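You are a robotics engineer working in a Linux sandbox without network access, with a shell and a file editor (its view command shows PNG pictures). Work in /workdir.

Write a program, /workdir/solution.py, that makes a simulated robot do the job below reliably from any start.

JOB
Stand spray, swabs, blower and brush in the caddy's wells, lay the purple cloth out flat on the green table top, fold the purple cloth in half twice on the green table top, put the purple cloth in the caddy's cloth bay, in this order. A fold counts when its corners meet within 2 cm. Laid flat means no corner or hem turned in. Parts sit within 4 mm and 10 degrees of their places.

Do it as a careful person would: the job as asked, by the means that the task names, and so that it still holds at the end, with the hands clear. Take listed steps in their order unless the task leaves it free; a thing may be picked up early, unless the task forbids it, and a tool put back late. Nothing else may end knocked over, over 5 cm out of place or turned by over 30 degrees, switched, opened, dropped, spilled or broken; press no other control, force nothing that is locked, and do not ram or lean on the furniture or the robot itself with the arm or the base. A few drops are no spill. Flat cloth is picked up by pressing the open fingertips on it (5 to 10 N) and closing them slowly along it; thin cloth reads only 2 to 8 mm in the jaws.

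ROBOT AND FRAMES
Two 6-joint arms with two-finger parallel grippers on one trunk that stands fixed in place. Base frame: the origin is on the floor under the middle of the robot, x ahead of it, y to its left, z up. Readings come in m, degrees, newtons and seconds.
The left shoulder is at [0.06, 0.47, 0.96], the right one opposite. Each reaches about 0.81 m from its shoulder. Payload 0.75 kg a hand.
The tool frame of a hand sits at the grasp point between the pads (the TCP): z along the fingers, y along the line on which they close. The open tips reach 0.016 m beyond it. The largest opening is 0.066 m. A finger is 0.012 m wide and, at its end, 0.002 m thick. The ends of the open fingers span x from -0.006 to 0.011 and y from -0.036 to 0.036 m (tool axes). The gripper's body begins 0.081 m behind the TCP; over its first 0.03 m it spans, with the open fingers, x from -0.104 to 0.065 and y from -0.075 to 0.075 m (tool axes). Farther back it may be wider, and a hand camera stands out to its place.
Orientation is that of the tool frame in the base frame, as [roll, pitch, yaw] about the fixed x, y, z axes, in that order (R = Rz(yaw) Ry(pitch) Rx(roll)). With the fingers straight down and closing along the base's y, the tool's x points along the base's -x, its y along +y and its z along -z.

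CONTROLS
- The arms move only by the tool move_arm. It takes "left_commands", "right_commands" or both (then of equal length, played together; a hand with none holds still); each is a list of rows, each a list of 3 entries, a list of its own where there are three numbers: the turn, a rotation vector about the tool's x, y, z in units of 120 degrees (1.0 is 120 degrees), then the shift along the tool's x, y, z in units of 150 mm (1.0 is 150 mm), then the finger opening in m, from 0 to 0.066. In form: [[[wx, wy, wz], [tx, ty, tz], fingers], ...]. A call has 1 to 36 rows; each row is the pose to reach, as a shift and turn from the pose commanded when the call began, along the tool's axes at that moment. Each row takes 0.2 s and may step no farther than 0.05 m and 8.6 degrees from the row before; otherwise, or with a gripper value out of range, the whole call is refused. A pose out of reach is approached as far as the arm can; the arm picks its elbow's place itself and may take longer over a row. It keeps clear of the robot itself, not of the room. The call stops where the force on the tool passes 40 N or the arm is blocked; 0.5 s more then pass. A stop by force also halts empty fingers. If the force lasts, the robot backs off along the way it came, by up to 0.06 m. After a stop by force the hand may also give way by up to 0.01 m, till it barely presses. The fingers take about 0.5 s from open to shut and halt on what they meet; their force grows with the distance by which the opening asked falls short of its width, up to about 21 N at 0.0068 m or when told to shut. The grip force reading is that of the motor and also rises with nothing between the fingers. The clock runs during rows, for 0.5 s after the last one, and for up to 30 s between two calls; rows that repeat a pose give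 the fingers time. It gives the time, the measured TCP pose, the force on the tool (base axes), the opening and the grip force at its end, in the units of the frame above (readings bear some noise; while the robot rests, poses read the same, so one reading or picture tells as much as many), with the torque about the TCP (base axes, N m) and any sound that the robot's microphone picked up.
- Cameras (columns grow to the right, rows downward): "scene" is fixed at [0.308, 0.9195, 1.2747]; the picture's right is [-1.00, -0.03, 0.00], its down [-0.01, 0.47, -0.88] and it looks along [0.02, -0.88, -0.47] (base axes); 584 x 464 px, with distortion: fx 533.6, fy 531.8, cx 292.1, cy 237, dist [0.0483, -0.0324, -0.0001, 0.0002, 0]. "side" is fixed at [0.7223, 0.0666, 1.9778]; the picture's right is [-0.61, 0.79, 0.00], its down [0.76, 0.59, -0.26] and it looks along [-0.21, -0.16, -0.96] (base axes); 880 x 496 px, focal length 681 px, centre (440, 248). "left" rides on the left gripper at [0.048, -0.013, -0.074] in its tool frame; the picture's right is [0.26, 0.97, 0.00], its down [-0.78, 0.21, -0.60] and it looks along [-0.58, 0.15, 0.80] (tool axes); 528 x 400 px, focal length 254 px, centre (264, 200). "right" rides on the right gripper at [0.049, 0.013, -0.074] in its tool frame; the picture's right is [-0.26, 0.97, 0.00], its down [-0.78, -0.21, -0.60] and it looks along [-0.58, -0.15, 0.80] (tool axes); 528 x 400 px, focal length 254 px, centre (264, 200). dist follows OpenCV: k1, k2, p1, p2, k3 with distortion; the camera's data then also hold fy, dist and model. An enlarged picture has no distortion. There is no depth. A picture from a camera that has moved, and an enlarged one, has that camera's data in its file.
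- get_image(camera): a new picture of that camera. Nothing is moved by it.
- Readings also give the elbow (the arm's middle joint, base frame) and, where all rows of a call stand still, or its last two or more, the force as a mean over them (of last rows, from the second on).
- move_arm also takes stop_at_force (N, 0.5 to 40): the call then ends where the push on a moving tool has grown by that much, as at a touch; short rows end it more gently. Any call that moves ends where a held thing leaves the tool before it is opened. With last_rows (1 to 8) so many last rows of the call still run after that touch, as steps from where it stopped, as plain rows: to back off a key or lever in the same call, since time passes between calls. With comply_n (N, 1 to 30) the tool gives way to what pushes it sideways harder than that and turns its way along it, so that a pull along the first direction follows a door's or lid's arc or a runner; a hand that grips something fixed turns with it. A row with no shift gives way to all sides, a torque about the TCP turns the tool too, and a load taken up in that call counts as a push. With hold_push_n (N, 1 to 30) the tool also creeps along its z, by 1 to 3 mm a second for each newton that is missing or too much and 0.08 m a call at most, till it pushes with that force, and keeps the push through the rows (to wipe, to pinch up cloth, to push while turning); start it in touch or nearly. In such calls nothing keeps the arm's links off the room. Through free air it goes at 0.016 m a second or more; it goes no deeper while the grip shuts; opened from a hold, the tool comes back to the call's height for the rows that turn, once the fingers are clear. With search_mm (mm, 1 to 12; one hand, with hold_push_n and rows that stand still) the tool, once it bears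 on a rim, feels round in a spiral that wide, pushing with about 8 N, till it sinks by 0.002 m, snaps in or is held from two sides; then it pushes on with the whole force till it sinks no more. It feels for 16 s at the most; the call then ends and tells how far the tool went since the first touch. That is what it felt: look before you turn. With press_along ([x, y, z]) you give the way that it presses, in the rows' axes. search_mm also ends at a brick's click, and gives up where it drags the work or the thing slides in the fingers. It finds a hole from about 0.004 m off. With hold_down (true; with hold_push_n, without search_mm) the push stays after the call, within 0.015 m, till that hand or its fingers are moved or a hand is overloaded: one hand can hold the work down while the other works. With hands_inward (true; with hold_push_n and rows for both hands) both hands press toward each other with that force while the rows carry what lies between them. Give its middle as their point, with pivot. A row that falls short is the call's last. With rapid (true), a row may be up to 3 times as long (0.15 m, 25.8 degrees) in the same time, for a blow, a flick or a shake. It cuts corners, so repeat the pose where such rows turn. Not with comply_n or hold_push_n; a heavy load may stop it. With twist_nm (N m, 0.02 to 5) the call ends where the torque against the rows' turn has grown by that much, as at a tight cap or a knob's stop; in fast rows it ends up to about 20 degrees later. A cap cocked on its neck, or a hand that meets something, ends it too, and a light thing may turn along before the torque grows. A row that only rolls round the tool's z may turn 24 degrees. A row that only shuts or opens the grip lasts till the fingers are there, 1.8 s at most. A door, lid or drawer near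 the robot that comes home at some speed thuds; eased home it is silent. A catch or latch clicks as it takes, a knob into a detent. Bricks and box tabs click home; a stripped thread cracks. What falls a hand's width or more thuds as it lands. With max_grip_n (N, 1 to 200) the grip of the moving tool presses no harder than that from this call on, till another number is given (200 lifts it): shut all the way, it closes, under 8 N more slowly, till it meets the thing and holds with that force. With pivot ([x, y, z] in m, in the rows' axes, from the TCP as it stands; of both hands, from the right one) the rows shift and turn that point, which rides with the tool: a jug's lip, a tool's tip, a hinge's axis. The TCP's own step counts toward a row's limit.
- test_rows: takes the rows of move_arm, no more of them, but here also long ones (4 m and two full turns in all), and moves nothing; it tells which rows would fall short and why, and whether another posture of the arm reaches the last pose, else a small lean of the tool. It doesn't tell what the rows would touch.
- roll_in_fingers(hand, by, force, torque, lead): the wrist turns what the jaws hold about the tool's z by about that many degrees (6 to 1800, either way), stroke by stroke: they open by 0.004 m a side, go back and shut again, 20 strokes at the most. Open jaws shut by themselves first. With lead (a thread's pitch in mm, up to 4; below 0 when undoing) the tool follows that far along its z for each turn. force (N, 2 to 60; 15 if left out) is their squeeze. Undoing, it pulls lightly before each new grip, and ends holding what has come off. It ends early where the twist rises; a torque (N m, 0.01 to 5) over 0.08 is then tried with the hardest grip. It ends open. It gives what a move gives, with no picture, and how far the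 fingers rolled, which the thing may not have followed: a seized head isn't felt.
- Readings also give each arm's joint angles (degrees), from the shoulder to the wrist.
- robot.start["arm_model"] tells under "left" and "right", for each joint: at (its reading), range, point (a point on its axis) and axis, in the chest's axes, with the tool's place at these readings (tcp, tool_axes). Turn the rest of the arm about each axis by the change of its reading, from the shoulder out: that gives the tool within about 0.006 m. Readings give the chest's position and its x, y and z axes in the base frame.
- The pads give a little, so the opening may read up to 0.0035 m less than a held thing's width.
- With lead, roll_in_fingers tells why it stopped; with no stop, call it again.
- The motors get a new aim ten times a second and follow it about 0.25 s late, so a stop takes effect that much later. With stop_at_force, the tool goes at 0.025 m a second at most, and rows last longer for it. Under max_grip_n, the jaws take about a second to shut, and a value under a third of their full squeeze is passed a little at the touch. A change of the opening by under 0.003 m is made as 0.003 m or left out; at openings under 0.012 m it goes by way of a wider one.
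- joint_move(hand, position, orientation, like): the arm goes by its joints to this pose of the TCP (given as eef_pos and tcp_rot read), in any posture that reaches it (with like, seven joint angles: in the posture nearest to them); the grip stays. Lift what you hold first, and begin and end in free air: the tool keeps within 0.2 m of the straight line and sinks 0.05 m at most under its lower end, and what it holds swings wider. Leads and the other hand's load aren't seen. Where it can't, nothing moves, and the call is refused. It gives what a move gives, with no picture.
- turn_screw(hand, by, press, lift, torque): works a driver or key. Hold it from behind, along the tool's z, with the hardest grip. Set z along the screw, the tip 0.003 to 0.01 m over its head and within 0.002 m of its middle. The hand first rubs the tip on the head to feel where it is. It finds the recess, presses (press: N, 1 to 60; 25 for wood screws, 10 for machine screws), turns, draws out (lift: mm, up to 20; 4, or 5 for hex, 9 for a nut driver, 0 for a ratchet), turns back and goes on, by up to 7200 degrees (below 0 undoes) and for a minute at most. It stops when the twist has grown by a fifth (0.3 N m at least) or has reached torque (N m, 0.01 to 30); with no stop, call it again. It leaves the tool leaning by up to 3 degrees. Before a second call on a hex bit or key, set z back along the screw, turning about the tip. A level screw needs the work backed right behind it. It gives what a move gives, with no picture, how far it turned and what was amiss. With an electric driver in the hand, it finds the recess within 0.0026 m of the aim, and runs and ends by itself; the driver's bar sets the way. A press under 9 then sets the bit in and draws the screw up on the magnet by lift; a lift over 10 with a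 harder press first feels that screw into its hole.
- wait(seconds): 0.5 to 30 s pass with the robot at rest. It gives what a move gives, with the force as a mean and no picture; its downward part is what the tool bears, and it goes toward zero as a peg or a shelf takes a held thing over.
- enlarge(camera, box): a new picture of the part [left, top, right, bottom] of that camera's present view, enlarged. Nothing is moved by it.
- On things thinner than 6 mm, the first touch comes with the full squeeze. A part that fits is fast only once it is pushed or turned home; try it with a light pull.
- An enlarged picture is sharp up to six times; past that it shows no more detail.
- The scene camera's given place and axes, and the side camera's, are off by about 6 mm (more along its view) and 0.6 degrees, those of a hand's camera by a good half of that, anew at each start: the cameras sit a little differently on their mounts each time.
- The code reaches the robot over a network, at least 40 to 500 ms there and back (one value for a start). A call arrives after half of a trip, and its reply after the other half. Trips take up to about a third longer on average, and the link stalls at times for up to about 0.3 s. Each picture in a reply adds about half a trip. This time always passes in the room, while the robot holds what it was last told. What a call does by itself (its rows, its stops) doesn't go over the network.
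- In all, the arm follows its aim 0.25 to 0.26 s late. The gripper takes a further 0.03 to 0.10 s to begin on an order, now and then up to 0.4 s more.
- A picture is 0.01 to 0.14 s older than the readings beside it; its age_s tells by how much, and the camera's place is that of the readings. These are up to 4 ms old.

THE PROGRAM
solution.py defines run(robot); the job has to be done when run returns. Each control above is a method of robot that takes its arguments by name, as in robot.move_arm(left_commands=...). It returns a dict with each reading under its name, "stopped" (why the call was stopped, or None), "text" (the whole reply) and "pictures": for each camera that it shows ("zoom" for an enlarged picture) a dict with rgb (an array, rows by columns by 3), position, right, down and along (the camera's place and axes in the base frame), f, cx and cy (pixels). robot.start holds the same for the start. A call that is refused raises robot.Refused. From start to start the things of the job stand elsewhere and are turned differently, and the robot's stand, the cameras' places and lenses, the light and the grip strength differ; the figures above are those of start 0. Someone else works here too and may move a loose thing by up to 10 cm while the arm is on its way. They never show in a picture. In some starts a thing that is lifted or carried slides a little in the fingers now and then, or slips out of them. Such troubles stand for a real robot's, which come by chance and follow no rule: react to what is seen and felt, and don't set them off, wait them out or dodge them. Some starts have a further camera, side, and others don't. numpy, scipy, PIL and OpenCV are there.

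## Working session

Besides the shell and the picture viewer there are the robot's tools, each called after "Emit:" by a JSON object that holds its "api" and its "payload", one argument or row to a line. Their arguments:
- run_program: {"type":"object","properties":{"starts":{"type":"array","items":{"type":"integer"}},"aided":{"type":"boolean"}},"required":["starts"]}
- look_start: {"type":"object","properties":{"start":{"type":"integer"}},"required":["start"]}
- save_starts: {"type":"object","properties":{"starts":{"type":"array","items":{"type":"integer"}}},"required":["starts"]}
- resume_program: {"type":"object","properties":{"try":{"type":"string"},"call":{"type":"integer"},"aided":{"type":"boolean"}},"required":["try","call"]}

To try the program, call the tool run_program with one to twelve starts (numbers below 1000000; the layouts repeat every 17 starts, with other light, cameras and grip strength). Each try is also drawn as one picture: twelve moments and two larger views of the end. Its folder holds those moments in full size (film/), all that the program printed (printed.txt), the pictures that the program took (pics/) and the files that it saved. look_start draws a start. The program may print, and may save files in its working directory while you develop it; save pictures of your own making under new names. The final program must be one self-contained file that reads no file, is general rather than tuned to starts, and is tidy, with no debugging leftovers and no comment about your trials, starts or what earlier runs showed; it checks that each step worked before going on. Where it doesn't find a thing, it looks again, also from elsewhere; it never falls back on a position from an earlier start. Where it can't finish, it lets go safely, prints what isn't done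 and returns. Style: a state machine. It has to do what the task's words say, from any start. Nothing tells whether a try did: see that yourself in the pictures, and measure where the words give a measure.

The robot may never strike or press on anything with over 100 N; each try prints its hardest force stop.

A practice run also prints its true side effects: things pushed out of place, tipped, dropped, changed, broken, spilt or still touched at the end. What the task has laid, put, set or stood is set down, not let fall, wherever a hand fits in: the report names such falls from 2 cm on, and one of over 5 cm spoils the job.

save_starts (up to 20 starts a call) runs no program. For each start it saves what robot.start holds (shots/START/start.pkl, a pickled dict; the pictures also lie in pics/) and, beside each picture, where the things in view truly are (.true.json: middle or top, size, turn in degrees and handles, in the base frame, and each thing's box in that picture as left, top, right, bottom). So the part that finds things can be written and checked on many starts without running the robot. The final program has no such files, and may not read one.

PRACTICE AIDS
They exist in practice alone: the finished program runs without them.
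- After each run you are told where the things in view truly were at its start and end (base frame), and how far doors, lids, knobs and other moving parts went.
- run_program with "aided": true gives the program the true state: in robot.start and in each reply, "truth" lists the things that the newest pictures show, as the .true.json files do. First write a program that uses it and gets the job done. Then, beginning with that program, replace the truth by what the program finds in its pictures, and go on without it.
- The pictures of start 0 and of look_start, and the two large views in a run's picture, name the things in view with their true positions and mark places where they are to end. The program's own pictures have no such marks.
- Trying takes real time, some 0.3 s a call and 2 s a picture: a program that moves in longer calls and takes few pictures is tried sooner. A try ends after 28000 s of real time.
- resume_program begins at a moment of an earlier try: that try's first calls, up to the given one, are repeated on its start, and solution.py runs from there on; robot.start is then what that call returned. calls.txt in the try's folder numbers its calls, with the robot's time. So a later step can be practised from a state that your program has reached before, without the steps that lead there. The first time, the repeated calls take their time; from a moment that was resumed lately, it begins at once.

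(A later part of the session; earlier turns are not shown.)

```bash
cd /workdir; cat src/a_core.py
```

```text
import copy

import cv2
import numpy as np
from scipy import ndimage
from scipy.optimize import least_squares, minimize
from scipy.spatial.transform import Rotation

UP = np.array([0.0, 0.0, 1.0])
FINGERS_DOWN = np.diag([-1.0, 1.0, -1.0])
OPEN = 0.066
TIP = np.array([0.003, 0.0, 0.016])     # midway between the fingertips, tool frame
HANDS = ("left", "right")


class Trouble(Exception):
    """A step did not work."""


# ------------------------------------------------------------------ geometry

def unit(v):
    v = np.asarray(v, float)
    return v / max(np.linalg.norm(v), 1e-12)


def norm(v):
    return float(np.linalg.norm(v))


def at(xy, z):
    return np.array([xy[0], xy[1], z], float)


def heading(v):
    return float(np.degrees(np.arctan2(v[1], v[0])))


def direction(degrees):
    return np.array([np.cos(np.radians(degrees)), np.sin(np.radians(degrees))])


def wrap(degrees, period=360.0):
    return (degrees + period / 2) % period - period / 2


def turn(rotvec):
    return cv2.Rodrigues(np.asarray(rotvec, float).reshape(3))[0]


def rotvec_of(matrix):
    return Rotation.from_matrix(matrix).as_rotvec()


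def spin(degrees):
    return turn(UP * np.radians(degrees))


def hand_axes(yaw, lean=0.0, toward=None):
    """Fingers down, the camera facing `yaw`; then the fingers lean by `lean` toward a heading."""
    way = direction(yaw if toward is None else toward)
    return turn(np.radians(lean) * np.array([way[1], -way[0], 0.0])) @ spin(yaw) @ FINGERS_DOWN


def lean_and_yaw(axes):
    """Splits a hand's orientation into its lean (a level rotation vector) and its yaw."""
    swing = np.cross(-UP, axes[:, 2])
    swing = unit(swing) * np.arccos(np.clip(-axes[2, 2], -1, 1))
    return swing, heading((turn(-swing) @ axes @ FINGERS_DOWN)[:, 0])


class Pose:
    def __init__(self, p, R):
        self.p, self.R = np.array(p, float), np.array(R, float)

    def __matmul__(self, other):
        return Pose(self.p + self.R @ other.p, self.R @ other.R)

    def inverse(self):
        return Pose(-self.R.T @ self.p, self.R.T)

    def point(self, local):
        return self.p + np.asarray(local) @ self.R.T

    def local(self, point):
        return (np.asarray(point) - self.p) @ self.R

    def shifted(self, by):
        return Pose(self.p + by, self.R)

    @property
    def tip(self):
        return self.point(TIP)


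def tip_pose(tip, axes):
    return Pose(np.asarray(tip) - axes @ TIP, axes)


class View:
    """A picture with the pose of the camera that took it."""

    def __init__(self, picture):
        self.rgb = np.asarray(picture["rgb"])
        u, _, v = np.linalg.svd(np.array([picture[k] for k in ("right", "down", "along")], float).T)
        self.pose = Pose(picture["position"], u @ v)
        self.f = float(picture["f"])
        self.centre = np.array([picture["cx"], picture["cy"]]) - 0.5
        self.hidden = np.zeros(self.rgb.shape[:2], bool)
        self.paints = None

    def placed(self, pose):
        other = copy.copy(self)
        other.pose = pose
        return other

    def nudged(self, x):
        return self.placed(Pose(self.pose.p + x[:3], turn(x[3:6]) @ self.pose.R))

    def project(self, points):
        d = self.pose.local(points)
        return self.centre + self.f * d[..., :2] / np.maximum(d[..., 2:], 1e-3)

    def rays(self, pixels):
        d = (np.asarray(pixels, float) - self.centre) / self.f
        return np.concatenate([d, np.ones(d.shape[:-1] + (1,))], -1) @ self.pose.R.T

    def on_plane(self, pixels, z):
        d = self.rays(pixels)
        return self.pose.p + d * (z - self.pose.p[2]) / np.minimum(d[..., 2:], -1e-3)

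    def sample(self, image, points, outside=0.0):
        q = np.clip(self.project(points), -1e4, 1e4).astype(np.float32)
        return cv2.remap(np.asarray(image, np.float32), q[..., 0], q[..., 1], cv2.INTER_LINEAR,
                         borderValue=outside)


def shares(rgb, blur=0.8):
    """The red, green and blue share of every pixel, and its brightness."""
    f = cv2.GaussianBlur(rgb.astype(np.float32), (0, 0), blur)
    total = f.sum(2) + 9
    return (f[..., 0] + 3) / total, (f[..., 1] + 3) / total, (f[..., 2] + 3) / total, f.max(2)


def is_green(rgb):
    r, g, b, _ = shares(rgb)
    return (g - r > 0.035) & (g - b > 0.015)


def is_yellow(rgb):
    r, g, b, _ = shares(rgb)
    return (r - b > 0.16) & (g > 0.6 * r) & (r > g) & (g - b > 0.1)


def is_purple(rgb):
    r, g, b, _ = shares(rgb, 0.6)
    return (b - g > 0.07) & (r - g > 0.025)


class Probes:
    """Short lines in a picture, across the points of a model's outline."""

    def __init__(self, view, points, tangents, inward, reach):
        self.q = view.project(points)
        self.t = view.project(points + 1e-4 * tangents) - self.q
        self.t /= np.maximum(np.linalg.norm(self.t, axis=1, keepdims=True), 1e-9)
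        n = np.c_[-self.t[:, 1], self.t[:, 0]]
        self.normals = n * np.sign(((view.project(points + 1e-4 * inward) - self.q) * n).sum(1))[:, None]
        self.s = np.arange(-reach - 2, reach + 2.01, 0.5)
        self.free = self.read(np.float32(view.hidden), 0, 1).max(1) == 0

    def read(self, image, aside=0, outside=0, way=cv2.INTER_LINEAR):
        where = (self.q + aside * self.t)[:, None] + self.s[:, None] * self.normals[:, None]
        where = np.clip(where, -1e4, 1e4).astype(np.float32)
        return cv2.remap(image, where[..., 0], where[..., 1], way, borderValue=outside)

    def slope(self, image):
        """How the image rises inward along each line, per pixel."""
        profile = sum(self.read(image, aside) for aside in (-1, 0, 1)) / 3
        return 2 * ndimage.gaussian_filter1d(profile, 1.4, axis=1, order=1)

    def edges(self, strength, least, weight=1.0):
        """Which lines have a peak of strength, and the pixels of these peaks."""
        k, i = np.arange(len(self.q)), np.clip(3 + (strength * weight)[:, 3:-3].argmax(1), 4, len(self.s) - 5)
        a, b, c = strength[k, i - 1], strength[k, i], strength[k, i + 1]
        offset = self.s[i] + 0.5 * np.clip(0.5 * (a - c) / np.minimum(a - 2 * b + c, -1e-6), -1, 1)
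        return self.free & (b > least) & (b >= a) & (b >= c), self.q + offset[:, None] * self.normals


# ------------------------------------------------------------------ the arms

class Arm:
    """Kinematics of one arm, with the errors of its joints and of its camera's mount."""

    LENGTH, HAND = 0.601, 0.2
    # one sigma of: six joint offsets, the give of four joints under weight, camera shift and turn
    SPREAD = np.r_[[0.025] * 6, 0.003, 0.005, 0.012, 0.012, [0.004] * 3, [0.006] * 3]

    def __init__(self, name, start):
        model = start["arm_model"][name]
        self.name = name
        self.moving = [i for i, (low, high) in enumerate(model["range"]) if high > low]
        chest = Pose(start["chest position"], np.eye(3))
        self.axes = np.array([unit(model["axis"][i]) for i in self.moving])
        self.points = chest.point([model["point"][i] for i in self.moving])
        self.rest = np.radians(model["at"])[self.moving]
        self.limits = np.radians(model["range"])[self.moving]
        u, _, v = np.linalg.svd(np.array(model["tool_axes"]).T)
        self.tool = Pose(chest.point(model["tcp"]), u @ v)
        self.shoulder = self.points[1]
        self.errors = np.zeros(len(self.SPREAD))
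        self.note(start)
        self.aim = self.read
        self.opening = OPEN
        self.mount = self.read.inverse() @ View(start["pictures"][name]).pose

    def note(self, reply):
        self.q = np.radians(reply[self.name + "_joint angles"])[self.moving]
        self.read = Pose(reply[self.name + "_eef_pos"],
                         Rotation.from_euler("xyz", reply[self.name + "_tcp_rot"], degrees=True).as_matrix())
        self.width = reply[self.name + "_gripper_width"]
        self.squeeze = reply[self.name + "_finger_force"]
        self.force = np.array(reply[self.name + "_ft_force"])

    def chain(self, q):
        """The joints' axes and points and the tool's pose at these angles."""
        R, t, axes, points = np.eye(3), np.zeros(3), [], []
        for axis, point, angle in zip(self.axes, self.points, q - self.rest):
            axes.append(R @ axis)
            points.append(R @ point + t)
            step = turn(axis * angle)
            t, R = t + R @ (point - step @ point), R @ step
        return np.array(axes), np.array(points), Pose(t, R) @ self.tool

    def weight_torques(self, q):
        axes, points, tool = self.chain(q)
        masses = [(0.8, (points[1] + points[2]) / 2, 1), (0.7, (points[2] + points[4]) / 2, 2),
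                  (0.8, tool.point([0, 0, -0.12]), 4)]
        return np.array([sum(-9.81 * m * ((c[1] - p[1]) * a[0] - (c[0] - p[0]) * a[1])
                             for m, c, last in masses if j <= last)
                         for j, (a, p) in enumerate(zip(axes, points)) if 1 <= j <= 4])

    def joint_errors(self, q, errors):
        return errors[:6] + np.r_[0, errors[6:10] * self.weight_torques(q), 0]

    def correction(self, q, errors=None):
        """The motion that takes the tool from where it is read to where it is."""
        errors = self.errors if errors is None else errors
        return self.chain(q + self.joint_errors(q, errors))[2] @ self.chain(q)[2].inverse()

    def camera(self, q, read_camera, errors=None):
        errors = self.errors if errors is None else errors
        return self.correction(q, errors) @ read_camera @ Pose(errors[10:13], turn(errors[13:16]))

    @property
    def pose(self):
        return self.correction(self.q) @ self.read

    def bearing(self, point):
        return heading(np.asarray(point)[:2] - self.shoulder[:2])

    def solve(self, pose, seed=None):
        """The joint readings at which the tool truly has this pose, or None."""
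        if seed is None:
            q = self.rest.copy()
            q[0] += np.radians(wrap(self.bearing(pose.p) - self.bearing(self.tool.p))) * self.axes[0, 2]
            yaw = wrap(lean_and_yaw(pose.R)[1] - self.bearing(pose.p))
            q[5] = np.radians(yaw) * np.sign(self.axes[5, 2])
        else:
            q = seed + self.joint_errors(seed, self.errors)
        for _ in range(40):
            axes, points, tool = self.chain(q)
            miss = np.r_[pose.p - tool.p, 0.2 * rotvec_of(pose.R @ tool.R.T)]
            if norm(miss) < 2e-5:
                return q - self.joint_errors(q, self.errors)
            jacobian = np.c_[np.cross(axes, tool.p - points), 0.2 * axes].T
            step = np.linalg.solve(jacobian.T @ jacobian + 2e-5 * np.eye(6), jacobian.T @ miss)
            q = q + step * min(1.0, 0.4 / norm(step))
        return None

    def reaches(self, pose, margin=3.0):
        if norm(pose.point([0, 0, -self.HAND]) - self.shoulder) > self.LENGTH:
            return False
        q = self.solve(pose)
        slack = np.radians(margin)
        return q is not None and bool(np.all((q > self.limits[:, 0] + slack) & (q < self.limits[:, 1] - slack)))

    def between(self, a, b, share):
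        """The pose part of the way from a to b; the wrist never turns through its stops."""
        (lean_a, yaw_a), (lean_b, yaw_b) = lean_and_yaw(a.R), lean_and_yaw(b.R)
        yaw_a = self.bearing(a.p) + wrap(yaw_a - self.bearing(a.p))
        yaw_b = self.bearing(b.p) + wrap(yaw_b - self.bearing(b.p))
        R = turn(lean_a + share * (lean_b - lean_a)) @ spin(yaw_a + share * (yaw_b - yaw_a)) @ FINGERS_DOWN
        return self.drawn_in(tip_pose(a.tip + share * (b.tip - a.tip), R))

    def drawn_in(self, pose):
        """The pose, or the nearest one at the same height that the arm is long enough for."""
        wrist = pose.point([0, 0, -self.HAND]) - self.shoulder
        spare = np.sqrt(max(self.LENGTH ** 2 - wrist[2] ** 2, 0.01)) - norm(wrist[:2])
        return pose.shifted(at(min(spare, 0) * unit(wrist[:2]), 0))

    def steps_needed(self, a, b, step):
        marks = [self.between(a, b, s).R for s in np.linspace(0, 1, 5)]
        angle = 4 * max(np.degrees(norm(rotvec_of(m.T @ n))) for m, n in zip(marks, marks[1:]))
        return int(np.ceil(max(norm(b.p - a.p) / step, angle / 7.5, 1e-6)))


class Rig:
    """Moves the hands and takes pictures, in true coordinates."""

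    def __init__(self, robot):
        self.robot, self.start = robot, robot.start
        self.arms = {name: Arm(name, robot.start) for name in HANDS}
        self.reply = robot.start

    def note(self, reply):
        self.reply = reply
        for arm in self.arms.values():
            arm.note(reply)
        return reply

    def send(self, rows, **options):
        """One call. rows: for each hand a list of (pose as read, finger opening)."""
        commands = {}
        for name, line in rows.items():
            aim = self.arms[name].aim
            commands[name + "_commands"] = [
                [(np.degrees(rotvec_of(aim.R.T @ pose.R)) / 120).tolist(), (aim.local(pose.p) / 0.15).tolist(),
                 float(np.clip(opening, 0, OPEN))] for pose, opening in line]
        try:
            reply = self.note(self.robot.move_arm(**commands, **options))
        except self.robot.Refused as refusal:
            raise Trouble(f"a move was refused ({refusal})")
        for name, line in rows.items():
            arm = self.arms[name]
            arm.aim, arm.opening = line[-1]
            if reply["stopped"]:
                arm.aim = arm.read
        return reply

    def follow(self, paths, step=0.04, openings=None, rest=0, **options):
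        """Takes the hands through their waypoints together. Returns why it stopped, if it did."""
        here = {name: self.aimed(name) for name in paths}
        rows = {name: [] for name in paths}
        seeds = {name: self.arms[name].q for name in paths}
        for leg in zip(*paths.values()):
            goals = dict(zip(paths, leg))
            count = max(self.arms[n].steps_needed(here[n], goals[n], step) for n in paths)
            for name in paths:
                arm = self.arms[name]
                for i in range(1, count + 1):
                    seeds[name] = arm.solve(arm.between(here[name], goals[name], i / count), seeds[name])
                    if seeds[name] is None:
                        raise Trouble(f"the {name} hand's way leads out of its reach")
                    rows[name].append((arm.chain(seeds[name])[2], (openings or {}).get(name, arm.opening)))
            here = goals
        for line in rows.values():
            line += [line[-1]] * rest
        total = len(next(iter(rows.values())))
        for first in range(0, total, 36):
            reply = self.send({name: line[first:first + 36] for name, line in rows.items()}, **options)
            if reply["stopped"]:
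                return reply["stopped"]
        return None

    def aimed(self, name):
        arm = self.arms[name]
        return arm.correction(arm.q) @ arm.aim

    def go(self, name, *poses, opening=None, **options):
        return self.follow({name: poses}, openings=None if opening is None else {name: opening}, **options)

    def settle(self, name, pose, within=0.002, tries=3):
        """Corrects the hand until it rests at the pose."""
        arm = self.arms[name]
        for _ in range(tries):
            if norm(arm.pose.tip - pose.tip) < within and norm(rotvec_of(arm.pose.R.T @ pose.R)) < 0.012:
                break
            arm.aim = arm.read
            self.go(name, pose)

    def set_fingers(self, openings, rows=1, **options):
        """Moves only the fingers, evenly over so many rows."""
        lines = {}
        for name, opening in openings.items():
            arm = self.arms[name]
            lines[name] = [(arm.aim, w) for w in np.linspace(arm.opening, opening, rows + 1)[1:]]
        return self.send(lines, **options)

    def look(self, camera, box=None):
        if box is None:
            view = View(self.robot.get_image(camera=camera)["pictures"][camera])
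        else:
            view = View(self.robot.enlarge(camera=camera, box=[int(v) for v in box])["pictures"]["zoom"])
        if camera in self.arms:
            arm = self.arms[camera]
            view.arm, view.q, view.read, view.width = arm, arm.q, view.pose, arm.width
            view.pose = arm.camera(arm.q, view.read)
            view.hand = view.pose @ (arm.mount @ Pose(arm.errors[10:13], turn(arm.errors[13:16]))).inverse()
        return view
```

```bash
cd /workdir; cat src/b_caddy.py src/b_things.py
```

```text
# ------------------------------------------------------------------ the caddy and the table

TABLE_Z = 0.74
FINGER_CORNERS = np.array([[0.008, -0.0333, 0.016], [0.008, 0.0333, 0.016]])


def rounded_outline(half_x, half_y, radius, step=0.006):
    """Points and outward normals of a rectangle with round corners."""
    points, normals = [], []
    for k, corner in enumerate([(1, 1), (-1, 1), (-1, -1), (1, -1)]):
        for angle in (15, 45, 75):
            normals.append(direction(90 * k + angle))
            points.append(np.multiply(corner, [half_x - radius, half_y - radius]) + radius * normals[-1])
    for side in (-1, 1):
        for y in np.arange(radius + 0.002 - half_y, half_y - radius, step):
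            points.append([side * half_x, y])
            normals.append([side, 0])
        for x in np.arange(radius + 0.002 - half_x, half_x - radius, step):
            points.append([x, side * half_y])
            normals.append([0, side])
    return np.array(points), np.array(normals, float)


def top_view(views, masks, xs, ys, z):
    """The mean of the views' masks on a level grid, and how many views see each cell."""
    grid = np.stack(np.broadcast_arrays(xs[None], ys[:, None], z), -1)
    total = seen = 0
    for view, mask in zip(views, masks):
        total = total + view.sample(mask * ~view.hidden, grid)
        seen = seen + view.sample(~view.hidden, grid)
    return total / np.maximum(seen, 0.5), seen


class Caddy:
    """The yellow tray. Its frame lies on the table under its middle, y toward the wells."""

    HALF = (0.105, 0.17)
    RIM_Z, INSERT_Z, FLOOR_Z = 0.026, 0.022, 0.004
    WALL, DIVIDER_Y, FILLET = 0.0042, 0.0425, 0.009
    WELL_Y = 0.1345
    WELLS = {"spray": (0.0759, 0.0181), "swabs": (0.0269, 0.0232),
             "blower": (-0.0289, 0.015), "brush": (-0.0788, 0.012)}
    BAY, BAY_HALF = (0.0, -0.064), 0.101

    def __init__(self, x, y, yaw):
        self.place = np.array([x, y, yaw])
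        self.pose = Pose([x, y, TABLE_Z], turn(UP * yaw))

    def well(self, name, z=INSERT_Z):
        return self.pose.point([self.WELLS[name][0], self.WELL_Y, z])

    @classmethod
    def search(cls, views):
        """Finds the caddy roughly, anywhere before the robot."""
        cell = 0.005
        xs, ys = np.arange(-0.05, 1.1, cell), np.arange(-0.9, 0.9, cell)
        yellow = top_view(views, [is_yellow(v.rgb) for v in views], xs, ys, TABLE_Z + 0.02)[0]
        green = top_view(views, [is_green(v.rgb) for v in views], xs, ys, TABLE_Z + 0.02)[0]
        span = np.arange(-45, 46) * cell
        a, b = np.meshgrid(span, span)
        best = (0.0, None)
        for yaw in np.radians(np.arange(0, 360, 4)):
            u, v = a * np.cos(yaw) + b * np.sin(yaw), b * np.cos(yaw) - a * np.sin(yaw)
            inside = (abs(u) < cls.HALF[0]) & (abs(v) < cls.HALF[1])
            around = (abs(u) < cls.HALF[0] + 0.03) & (abs(v) < cls.HALF[1] + 0.03)
            dark = (abs(u) < cls.HALF[0] - cls.WALL) & (v > cls.DIVIDER_Y) & (v < cls.HALF[1] - cls.WALL)
            score = (cv2.matchTemplate(yellow, np.float32(2 * (inside & ~dark) - 1 * around), cv2.TM_CCORR)
                     + cv2.matchTemplate(green, np.float32(1 * around - 2 * inside), cv2.TM_CCORR))
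            j, i = np.unravel_index(score.argmax(), score.shape)
            if score[j, i] > best[0]:
                best = (score[j, i], (xs[i + 45], ys[j + 45], np.radians(wrap(np.degrees(yaw)))))
        return cls(*best[1]) if best[0] * cell ** 2 > 0.018 else None

    def outline(self, eye, wells):
        """Its edges as seen from `eye`, in its own frame: points, ways to the yellow side, weights."""
        eye = self.pose.local(eye)
        p, n = rounded_outline(*self.HALF, 0.012)
        out = ((eye[:2] - p) * n).sum(1)
        foot, slant = out > 0, np.hypot(out, eye[2])
        inset = np.where(foot, self.FILLET * (1 - eye[2] / slant), 0)
        parts = [(np.c_[p - n * inset[:, None], np.where(foot, self.FILLET * (1 - out / slant), self.RIM_Z)],
                  -n, np.where(foot, 0.3, 1.0))]
        p, n = rounded_outline(self.HALF[0] - self.WALL, self.HALF[1] - self.WALL, 0.008)
        x = np.arange(-0.09, 0.091, 0.006)
        beyond = p[:, 1] > self.DIVIDER_Y + 0.005
        p, n = np.r_[p[beyond], np.c_[x, 0 * x + self.DIVIDER_Y]], np.r_[n[beyond], np.c_[0 * x, 0 * x - 1]]
        wall_seen = ((eye[:2] - p) * n).sum(1) < 0
        parts.append((np.c_[p, np.where(wall_seen, self.INSERT_Z, self.RIM_Z)], n, np.full(len(p), 0.7)))
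        n = direction(np.arange(0, 360, 18)).T
        for name in wells:
            x, radius = self.WELLS[name]
            parts.append((np.c_[[x, self.WELL_Y] + radius * n, np.full(len(n), self.INSERT_Z)], -n, np.ones(len(n))))
        return [np.concatenate(part) for part in zip(*parts)]

    def sighting(self, view, reach, wells):
        """Finds the caddy's edges in a view. Returns a function of a view and a caddy: their misses."""
        f = view.rgb.astype(np.float32)
        feature = f[..., 0] - f[..., 2]
        if reach > 2:
            feature = 400 * np.clip(feature / (f.sum(2) + 5), -0.02, 0.26)
        local, way, weight = self.outline(view.pose.p, wells)
        way = np.c_[way, 0 * weight] @ self.pose.R.T
        probes = Probes(view, self.pose.point(local), np.cross(UP, way), way, reach)
        found, pixels = probes.edges(probes.slope(feature), 4)
        local, weight, pixels, normals = local[found], weight[found], pixels[found], probes.normals[found]
        return lambda v, caddy: weight * ((v.project(caddy.pose.point(local)) - pixels) * normals).sum(1)

    def align(self, view, wells, rough=True):
        """Moves the view's camera until the caddy's edges fit. Returns the view and the misses, or None."""
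        view, x = view.nudged(self.rough_fit(view)) if rough else view, np.zeros(6)
        stages = [(14, 0.004), (9, 0.006), (5, 0.01), (3, 0.02), (1.5, 0.02)]
        for reach, slack in stages if rough else stages[1:]:
            misses = self.sighting(view.nudged(x), reach, wells)
            if len(misses(view, self)) < 50:
                return None
            x = least_squares(lambda y: np.r_[misses(view.nudged(y), self), y[:3] / slack], x, loss="soft_l1",
                              f_scale=reach / 7, x_scale=0.01, max_nfev=25).x
        return (view.nudged(x), misses) if np.median(abs(misses(view.nudged(x), self))) < 0.4 else None

    def refit(self, view, wells):
        """The caddy shifted on the table until its edges fit the view, or None."""
        caddy, stiffness = self, np.array([100, 100, 60])
        for reach in (12, 7, 4, 2):
            misses = caddy.sighting(view, reach, wells)
            if len(misses(view, caddy)) < 20:
                return None
            caddy = Caddy(*least_squares(lambda x: np.r_[misses(view, Caddy(*x)), stiffness * (x - self.place)],
                                         caddy.place, loss="soft_l1", f_scale=reach / 6, x_scale=0.01).x)
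        return caddy if np.median(abs(misses(view, caddy))) < 0.8 else None

    def rough_fit(self, view):
        """The shift and turn of the camera that bring the caddy's colours onto the caddy."""
        cell = 0.004
        u, v = np.meshgrid(np.arange(-58, 59) * cell, np.arange(-74, 75) * cell)
        grid = np.stack([u, v, 0 * u + 0.02], -1)
        u, v = u[24:-24, 24:-24], v[24:-24, 24:-24]
        inside = (abs(u) < self.HALF[0]) & (abs(v) < self.HALF[1])
        dark = (abs(u) < self.HALF[0] - self.WALL) & (v > self.DIVIDER_Y) & (v < self.HALF[1] - self.WALL)
        colours = ((is_yellow(view.rgb), inside & ~dark), (is_green(view.rgb), ~inside))
        middle, best = self.pose.point([0, 0, 0.02]), (-np.inf, None)
        for yaw in range(-12, 13, 3):
            eye = view.placed(Pose(middle + spin(yaw) @ (view.pose.p - middle), spin(yaw) @ view.pose.R))
            score = sum(cv2.matchTemplate(eye.sample(mask, self.pose.point(grid)), np.float32(2 * pattern - 1),
                                          cv2.TM_CCORR) for mask, pattern in colours)
            j, i = np.unravel_index(score.argmax(), score.shape)
            if score[j, i] > best[0]:
                seen = self.pose.point([(i - 24) * cell, (j - 24) * cell, 0.02])
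                swing = turn(np.cross(unit(seen - eye.pose.p), unit(middle - eye.pose.p)))
                best = (score[j, i], np.r_[eye.pose.p - view.pose.p, rotvec_of(swing @ spin(yaw))])
        return best[1]


def finger_pixels(views):
    """Where the open fingers show: what stays dark in pictures taken from many places."""
    brightest = np.percentile([cv2.GaussianBlur(v.rgb.max(2), (0, 0), 0.7) for v in views], 85, axis=0)
    dark = cv2.morphologyEx(np.uint8(brightest < 0.5 * np.median(brightest[:100])), cv2.MORPH_OPEN, np.ones((2, 2)))
    labels, count = ndimage.label(dark)
    sizes = ndimage.sum(dark, labels, np.arange(count + 1))
    return sizes[labels] > 2000


def finger_corners(arm, view, fingers):
    """The pixels of the two fingertips' nearer corners."""
    rows, columns = np.nonzero(fingers)
    pixels, corners = np.c_[columns, rows], []
    for corner in FINGER_CORNERS:
        nominal = view.placed(arm.mount).project(corner)
        near = pixels[np.linalg.norm(pixels - nominal, axis=1) < 45]
        inward = -np.sign(corner[1]) * (1.0 if corner[1] * arm.mount.p[1] > 0 else 0.5)
        corners.append(near[np.argmax(near @ [inward, -1])] if len(near) else nominal)
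    return np.array(corners, float)


def calibrate(arms, caddy, sightings, corners):
    """Fits both arms' errors and the caddy's place to all sightings of the caddy and of the fingertips."""
    size = len(Arm.SPREAD)
    ends = {name: slice(3 + size * i, 3 + size * (i + 1)) for i, name in enumerate(arms)}

    def misses(x):
        tray, parts = Caddy(*(caddy.place + 0.01 * x[:3])), [x[3:], 0.05 * x[:3]]
        for view, miss in sightings:
            errors = x[ends[view.arm.name]] * Arm.SPREAD
            e = miss(view.placed(view.arm.camera(view.q, view.read, errors)), tray)
            parts.append(0.8 * e / (1 + (e / 0.6) ** 2) ** 0.25)
        for name, (view, pixels) in corners.items():
            errors = x[ends[name]] * Arm.SPREAD
            mounted = view.placed(arms[name].mount @ Pose(errors[10:13], turn(errors[13:16])))
            parts.append((mounted.project(FINGER_CORNERS) - pixels).ravel() / 1.5)
        return np.concatenate(parts)

    x = np.concatenate([np.zeros(3)] + [arm.errors / Arm.SPREAD for arm in arms.values()])
    x = least_squares(misses, x, method="lm", max_nfev=25 * len(x)).x
    for name, arm in arms.items():
        arm.errors = x[ends[name]] * Arm.SPREAD
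    return Caddy(*(caddy.place + 0.01 * x[:3]))


class Table:
    """The green top as a box in x and y; walls may stand at its edges."""

    def __init__(self, views, caddy):
        cell = 0.004
        xs, ys = np.arange(0.0, 1.2, cell), np.arange(-1.0, 0.8, cell)
        green = top_view(views, [is_green(v.rgb) for v in views], xs, ys, TABLE_Z)[0] > 0.45
        labels, count = ndimage.label(ndimage.binary_opening(green, iterations=2))
        if not count:
            raise Trouble("the green table top was not found")
        green = labels == np.bincount(labels[labels > 0]).argmax()
        columns = np.nonzero(green.sum(0) > 0.3 * green.sum(0).max())[0]
        rows = np.nonzero(green.sum(1) > 0.3 * green.sum(1).max())[0]
        self.low = np.array([xs[columns[0]], ys[rows[0]]])
        self.high = np.array([xs[columns[-1]], ys[rows[-1]]])

    def inset(self, points):
        """How far inside the edges the points lie."""
        xy = np.asarray(points)[..., :2]
        return np.minimum(xy - self.low, self.high - xy).min(-1)
# ------------------------------------------------------------------ the four things

TABLE_TINT = np.array([0.29, 0.40, 0.31])
# red and green share, and brightness beside the table's, once the picture is balanced on the table
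PAINTS = {"table": (0.29, 0.40, 0.9), "blue": (0.215, 0.36, 0.95), "red": (0.6, 0.21, 0.6),
          "green": (0.225, 0.48, 0.7), "brown": (0.43, 0.355, 0.55), "white": (0.325, 0.355, 1.15),
          "dark": (0.33, 0.35, 0.3), "yellow": (0.48, 0.4, 1.0), "purple": (0.33, 0.24, 0.8)}


def paints_of(view):
    """The number of the paint that each pixel shows; hidden pixels have a number of their own."""
    if view.paints is None:
        f = cv2.GaussianBlur(view.rgb.astype(np.float32), (0, 0), 0.7) * view.balance + 0.005
        total = f.sum(2)
        red, green, light = f[..., 0] / total, f[..., 1] / total, np.log(np.maximum(total, 0.25))
        trust = np.clip(total / 0.35, 0, 1) ** 2
        view.paints = np.uint8(np.argmin([trust * (((red - r) / 0.028) ** 2 + ((green - g) / 0.02) ** 2)
                                          + ((light - np.log(v)) / 0.3) ** 2 for r, g, v in PAINTS.values()], 0))
    return np.where(view.hidden, np.uint8(len(PAINTS)), view.paints)


class Shape:
    """A body of revolution. Its rings run from the foot up: height and radius in mm, and the paints above."""

    def __init__(self, key, key_z, rings):
        self.key, self.key_z = key, key_z
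        self.z, self.r = np.array([ring[:2] for ring in rings], float).T / 1000
        self.paints = [ring[2].split() for ring in rings[:-1]]
        self.plain = np.array([len(paints) < 2 for paints in self.paints])
        self.height = self.z[-1]
        circle = np.c_[direction(np.arange(0, 360, 12)).T, np.zeros(30)]
        self.rings = self.r[:, None, None] * circle + self.z[:, None, None] * UP
        self.levels = np.linspace(0, self.height, 16)
        self.radii = np.array([max(self.radius(z + np.linspace(-0.004, 0.004, 9))) for z in self.levels])
        # by band and paint: whether they match, and what such a pixel counts
        self.matches = np.array([[p in paints for p in [*PAINTS, None]] for paints in self.paints])
        weights = [1.0 if paints == [key] else 0.6 if key in paints else 0.05 * len(paints) for paints in self.paints]
        against = [-0.4 if p == "dark" else -1.0 for p in PAINTS] + [0.0]
        self.gains = np.r_[[np.zeros(len(against))], np.where(self.matches, 1, against) * np.c_[weights]]

    def radius(self, z):
        return np.interp(z, self.z[1:-1], self.r[1:-1], left=0, right=0)

    def outline(self, eye):
        """Its edges as seen from `eye`, in its own frame: points, tangents, ways onto it, bands."""
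        dz, dr, parts = np.diff(self.z), np.diff(self.r), []
        out, facing = norm(eye[:2]), heading(eye)
        level = dz * self.r[:-1] + dr * (eye[2] - self.z[:-1])
        for i in range(len(dz)):
            if dz[i] > 0.002 and abs(level[i]) < dz[i] * out:
                shares = np.arange(0.001, dz[i], 0.002)[:, None] / dz[i]
                for sign in (-1, 1):
                    way = at(direction(facing + sign * np.degrees(np.arccos(level[i] / dz[i] / out))), 0)
                    parts += [(self.r[i] * way + self.z[i] * UP + share * (dr[i] * way + dz[i] * UP),
                               unit(dr[i] * way + dz[i] * UP), -way, i) for share in shares]
            for angle in np.arange(0, 360, 0.14 / self.r[i]) if i else ():
                way = at(direction(facing + angle), 0)
                below, above = dz[i - 1:i + 1] * out * np.cos(np.radians(angle)) > level[i - 1:i + 1]
                if below != above or (above and self.paints[i - 1] != self.paints[i] and self.plain[i - 1:i + 1].all()):
                    band = i if above and not (below and self.paints[i - 1] == [self.key]) else i - 1
                    onto = unit(dr[band] * way + dz[band] * UP) * (1 if band == i else -1)
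                    parts.append((self.r[i] * way + self.z[i] * UP, np.cross(UP, way), onto, band))
        points, tangents, inward, bands = map(np.array, zip(*parts))
        sight = (eye - points) / np.linalg.norm(eye - points, axis=1, keepdims=True)
        ray = points[:, None] + np.arange(0.002, 0.11, 0.002)[:, None] * sight[:, None]
        seen = (np.hypot(ray[..., 0], ray[..., 1]) > self.radius(ray[..., 2]) - 0.0003).all(1)
        return points[seen], tangents[seen], inward[seen], bands[seen]


SHAPES = {
    "spray": Shape("blue", 0.045, [
        (0, 0, "blue"), (0, 17, "blue"), (14, 17, "blue white dark"), (52, 17, "blue"), (67.1, 17, "blue"),
        (72.6, 9, "white"), (85.6, 8.9, "white"), (86.6, 6.4, "white"), (98.8, 6.4, "white"), (100, 5.2, "white"),
        (100, 0, "")]),
    "swabs": Shape("green", 0.068, [
        (0, 0, "white"), (0, 22.2, "white"), (16, 22.2, "white green"), (58, 22.2, "white"), (63.9, 22.4, "green"),
        (64, 22.8, "green"), (73, 22.8, "green"), (74, 21.8, "green"), (74, 0, "")]),
    "blower": Shape("red", 0.043, [
        (0, 0, "red"), (0, 14, "red"), (19.3, 14.1, "red"), (27.4, 20.9, "red"), (40, 24.3, "red"), (49.8, 24.2, "red"),
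        (62.3, 19.9, "red"), (72, 8.8, "dark"), (76.4, 8.7, "dark"), (76.5, 4.4, "dark"), (108, 1.8, "dark"),
        (108, 0, "")]),
    "brush": Shape("brown", 0.027, [
        (0, 0, "brown"), (0, 11, "brown"), (54.6, 11, "brown"), (56.3, 9.5, ""), (74.1, 9.8, "dark"),
        (99.5, 15.3, "dark"), (106, 12.3, "dark"), (106, 0, "")]),
}


def axis_pose(foot, axis):
    """A frame at a thing's foot with z along its axis."""
    axis = unit(axis)
    side = unit(np.cross(np.eye(3)[np.argmin(abs(axis))], axis))
    return Pose(foot, np.c_[side, np.cross(axis, side), axis])


class Thing:
    """One of the four things, at a place. `fit` tells how well the pictures showed it there (0 to 1)."""

    SURE = 0.2

    def __init__(self, name, foot, axis=UP):
        self.name, self.shape = name, SHAPES[name]
        self.foot, self.axis = np.array(foot, float), unit(axis)
        self.pose = axis_pose(self.foot, self.axis)
        self.fit = 0.0

    def moved(self, motion):
        return Thing(self.name, motion.point(self.foot), motion.R @ self.axis)

    def along(self, z):
        return self.foot + np.multiply.outer(z, self.axis)

    @property
    def tilt(self):
        return float(np.degrees(np.arccos(np.clip(self.axis[2], -1, 1))))

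    def gap(self, points):
        """The least distance from the points to its surface."""
        local = self.pose.local(points)
        out = np.hypot(local[:, :1], local[:, 1:2]) - self.shape.radii
        over = np.maximum(abs(local[:, 2:] - self.shape.levels) - 0.004, 0)
        return float(np.where(over > 0, np.hypot(np.maximum(out, 0), over), out).min())

    def skin(self):
        ring = np.c_[direction(np.arange(0, 360, 30)).T, np.zeros(12)]
        local = self.shape.radii[::3, None, None] * ring + self.shape.levels[::3, None, None] * UP
        return self.pose.point(local.reshape(-1, 3))

    def drawn(self, view):
        """Its picture: the slices of the view that it covers, and there the number of each pixel's band (0: none)."""
        shape, size = self.shape, view.rgb.shape[1::-1]
        rings = view.project(self.pose.point(shape.rings))
        low, high = (np.int32(np.clip(end, 0, size)) for end in (rings.min((0, 1)) - 1, rings.max((0, 1)) + 2))
        bands = np.zeros((high - low)[::-1], np.uint8)
        if bands.size:
            rings = np.int32(16 * np.clip(rings - low, -3000, 3000))
            eye = self.pose.local(view.pose.p)[2]
            for i in np.argsort(-abs((shape.z[1:] + shape.z[:-1]) / 2 - eye), kind="stable"):
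                cv2.fillConvexPoly(bands, cv2.convexHull(rings[i:i + 2].reshape(-1, 2)), int(i) + 1, shift=4)
        return (slice(low[1], high[1]), slice(low[0], high[0])), bands

    def mask(self, view):
        mask = np.zeros(view.rgb.shape[:2], bool)
        window, bands = self.drawn(view)
        mask[window] = bands > 0
        return mask


class Evidence:
    """Pictures in which one of the things is looked for."""

    def __init__(self, name, views):
        self.name, self.shape, self.views = name, SHAPES[name], views
        self.paints = [paints_of(view) for view in views]

    def pixels(self, thing):
        """How many pixels of each paint the thing's bands would cover."""
        gains, counts = self.shape.gains, 0
        for view, paints in zip(self.views, self.paints):
            window, bands = thing.drawn(view)
            counts += np.bincount((bands * np.uint8(gains.shape[1]) + paints[window]).ravel(), minlength=gains.size)
        return counts.reshape(gains.shape)

    def score(self, thing):
        return float((self.pixels(thing) * self.shape.gains).sum())

    def agreement(self, thing):
        """How well the paints agree with the thing being there: 1 at best, below 0 where they show none."""
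        counts, gains = self.pixels(thing), self.shape.gains
        return float((counts * gains).sum() / max(counts[:, :-1].sum(1) @ gains.max(1), 150))

    def sighting(self, k, thing, reach):
        """Finds the thing's edges in one view. Returns their misses as a function, and how many were sought."""
        view = self.views[k]
        local, tangents, inward, bands = self.shape.outline(thing.pose.local(view.pose.p))
        probes = Probes(view, thing.pose.point(local), tangents @ thing.pose.R.T, inward @ thing.pose.R.T, reach)
        strength = np.linalg.norm(probes.slope(np.sqrt(view.rgb * view.balance + np.float32(0.02))), axis=2)
        paints = probes.read(self.paints[k], outside=len(PAINTS), way=cv2.INTER_NEAREST)
        match = ndimage.uniform_filter1d(np.float32(self.shape.matches[bands[:, None], paints]), 4, axis=1)
        within = np.roll(match, -4, 1)
        found, pixels = probes.edges(strength, 0.008, (0.1 + within) * (1.3 - np.roll(match, 4, 1)))
        found &= within[:, len(probes.s) // 2:].max(1) > 0.3
        local, pixels, normals, was = local[found], pixels[found], probes.normals[found], thing.pose

        def misses(other):
            points = other.foot + local @ was.R.T @ turn(np.cross(was.R[:, 2], other.axis)).T
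            return ((view.project(points) - pixels) * normals).sum(1)

        return misses, probes.free.sum()

    def polish(self, make, x, spread):
        """Lets the edges pull make(x) into place. Returns the thing, and how well it then fits."""
        for reach in (9, 6, 4, 2.5, 1.5):
            sightings, was = [self.sighting(k, make(x), reach) for k in range(len(self.views))], x
            x = least_squares(lambda y: np.concatenate([m(make(y)) for m, _ in sightings] + [(y - was) / spread]), x,
                              loss="cauchy", f_scale=reach / 3, x_scale=spread, max_nfev=8).x
        thing = make(x)
        support = sum(np.exp(-misses(thing) ** 2).sum() for misses, _ in sightings)
        thing.fit = support / max(sum(count for _, count in sightings), 30) * max(self.agreement(thing), 0)
        return thing

    def fit(self, make, starts, spread, keep=4):
        """The best of the things make(x), searched from the first start and those that suit the paints best."""
        starts = np.array(starts, float)
        scores = np.array([self.score(make(x)) for x in starts])
        tried = [i for i in {0, *np.argsort(-scores)[:keep]} if scores[i] > 20]
        return max((self.polish(make, starts[i], np.array(spread)) for i in tried),
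                   key=lambda thing: thing.fit, default=make(starts[0]))

    def spots(self, z, table):
        """Where the larger patches of the thing's own paint lie, if they are at this height."""
        spots = []
        for view, paints in zip(self.views, self.paints):
            mask = ndimage.binary_opening(paints == list(PAINTS).index(self.shape.key), np.ones((3, 3)))
            _, _, stats, middles = cv2.connectedComponentsWithStats(np.uint8(mask))
            places = [view.on_plane(middles[1 + i], z)[:2] for i in np.argsort(-stats[1:, cv2.CC_STAT_AREA])]
            spots += [place for place in places if table.inset(place) > -0.01][:5]
        return spots

    def standing(self, table, guess=None, z=TABLE_Z):
        """The thing upright, at the guess or elsewhere on the table; None if it does not show so."""
        steps = (-0.016, -0.008, 0, 0.008, 0.016)
        spots = ([] if guess is None else [guess[:2]]) + self.spots(z + self.shape.key_z, table)
        starts = spots[:1] + [spot + [a, b] for spot in spots for a in steps for b in steps]
        thing = self.fit(lambda x: Thing(self.name, at(x, z)), starts, [0.004, 0.004]) if spots else None
        return thing if thing and thing.fit > Thing.SURE else None

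    def lying(self, table):
        """The thing on its side; None if it does not show so."""
        z = TABLE_Z + self.shape.radii[5]

        def make(x):
            axis = at(direction(x[2]), 0)
            return Thing(self.name, at(x, z) - self.shape.key_z * axis, axis)

        starts = [(*spot, yaw) for spot in self.spots(z, table) for yaw in range(0, 360, 10)]
        thing = self.loose(self.fit(make, starts, [0.004, 0.004, 5])) if starts else None
        return thing if thing and thing.fit > Thing.SURE else None

    def loose(self, guess):
        """The thing near the guess, free to shift and lean."""
        def make(x):
            foot, top = guess.pose.point([x[:3], [x[3], x[4], x[2] + self.shape.height]])
            return Thing(self.name, foot, top - foot)

        return self.fit(make, [np.zeros(5)], [0.003] * 5)

    def held(self, hand, guess):
        """The thing between the pads of a hand, where it may have slid or swung from the guess."""
        foot, axis = hand.local(guess.foot), guess.axis @ hand.R

        def make(x):
            swing = turn([x[4], x[2], 0])
            return Thing(self.name, swing @ (foot + x[0] * axis + [x[1], x[3], 0]), swing @ axis).moved(hand)

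        starts = [(a, b, c, 0, 0) for a in np.arange(-0.036, 0.013, 0.004) for b in (-0.004, 0, 0.004)
                  for c in np.arange(-0.48, 0.5, 0.08)]
        return self.fit(make, [np.zeros(5)] + starts, [0.002, 0.001, 0.03, 0.0003, 0.004])
```

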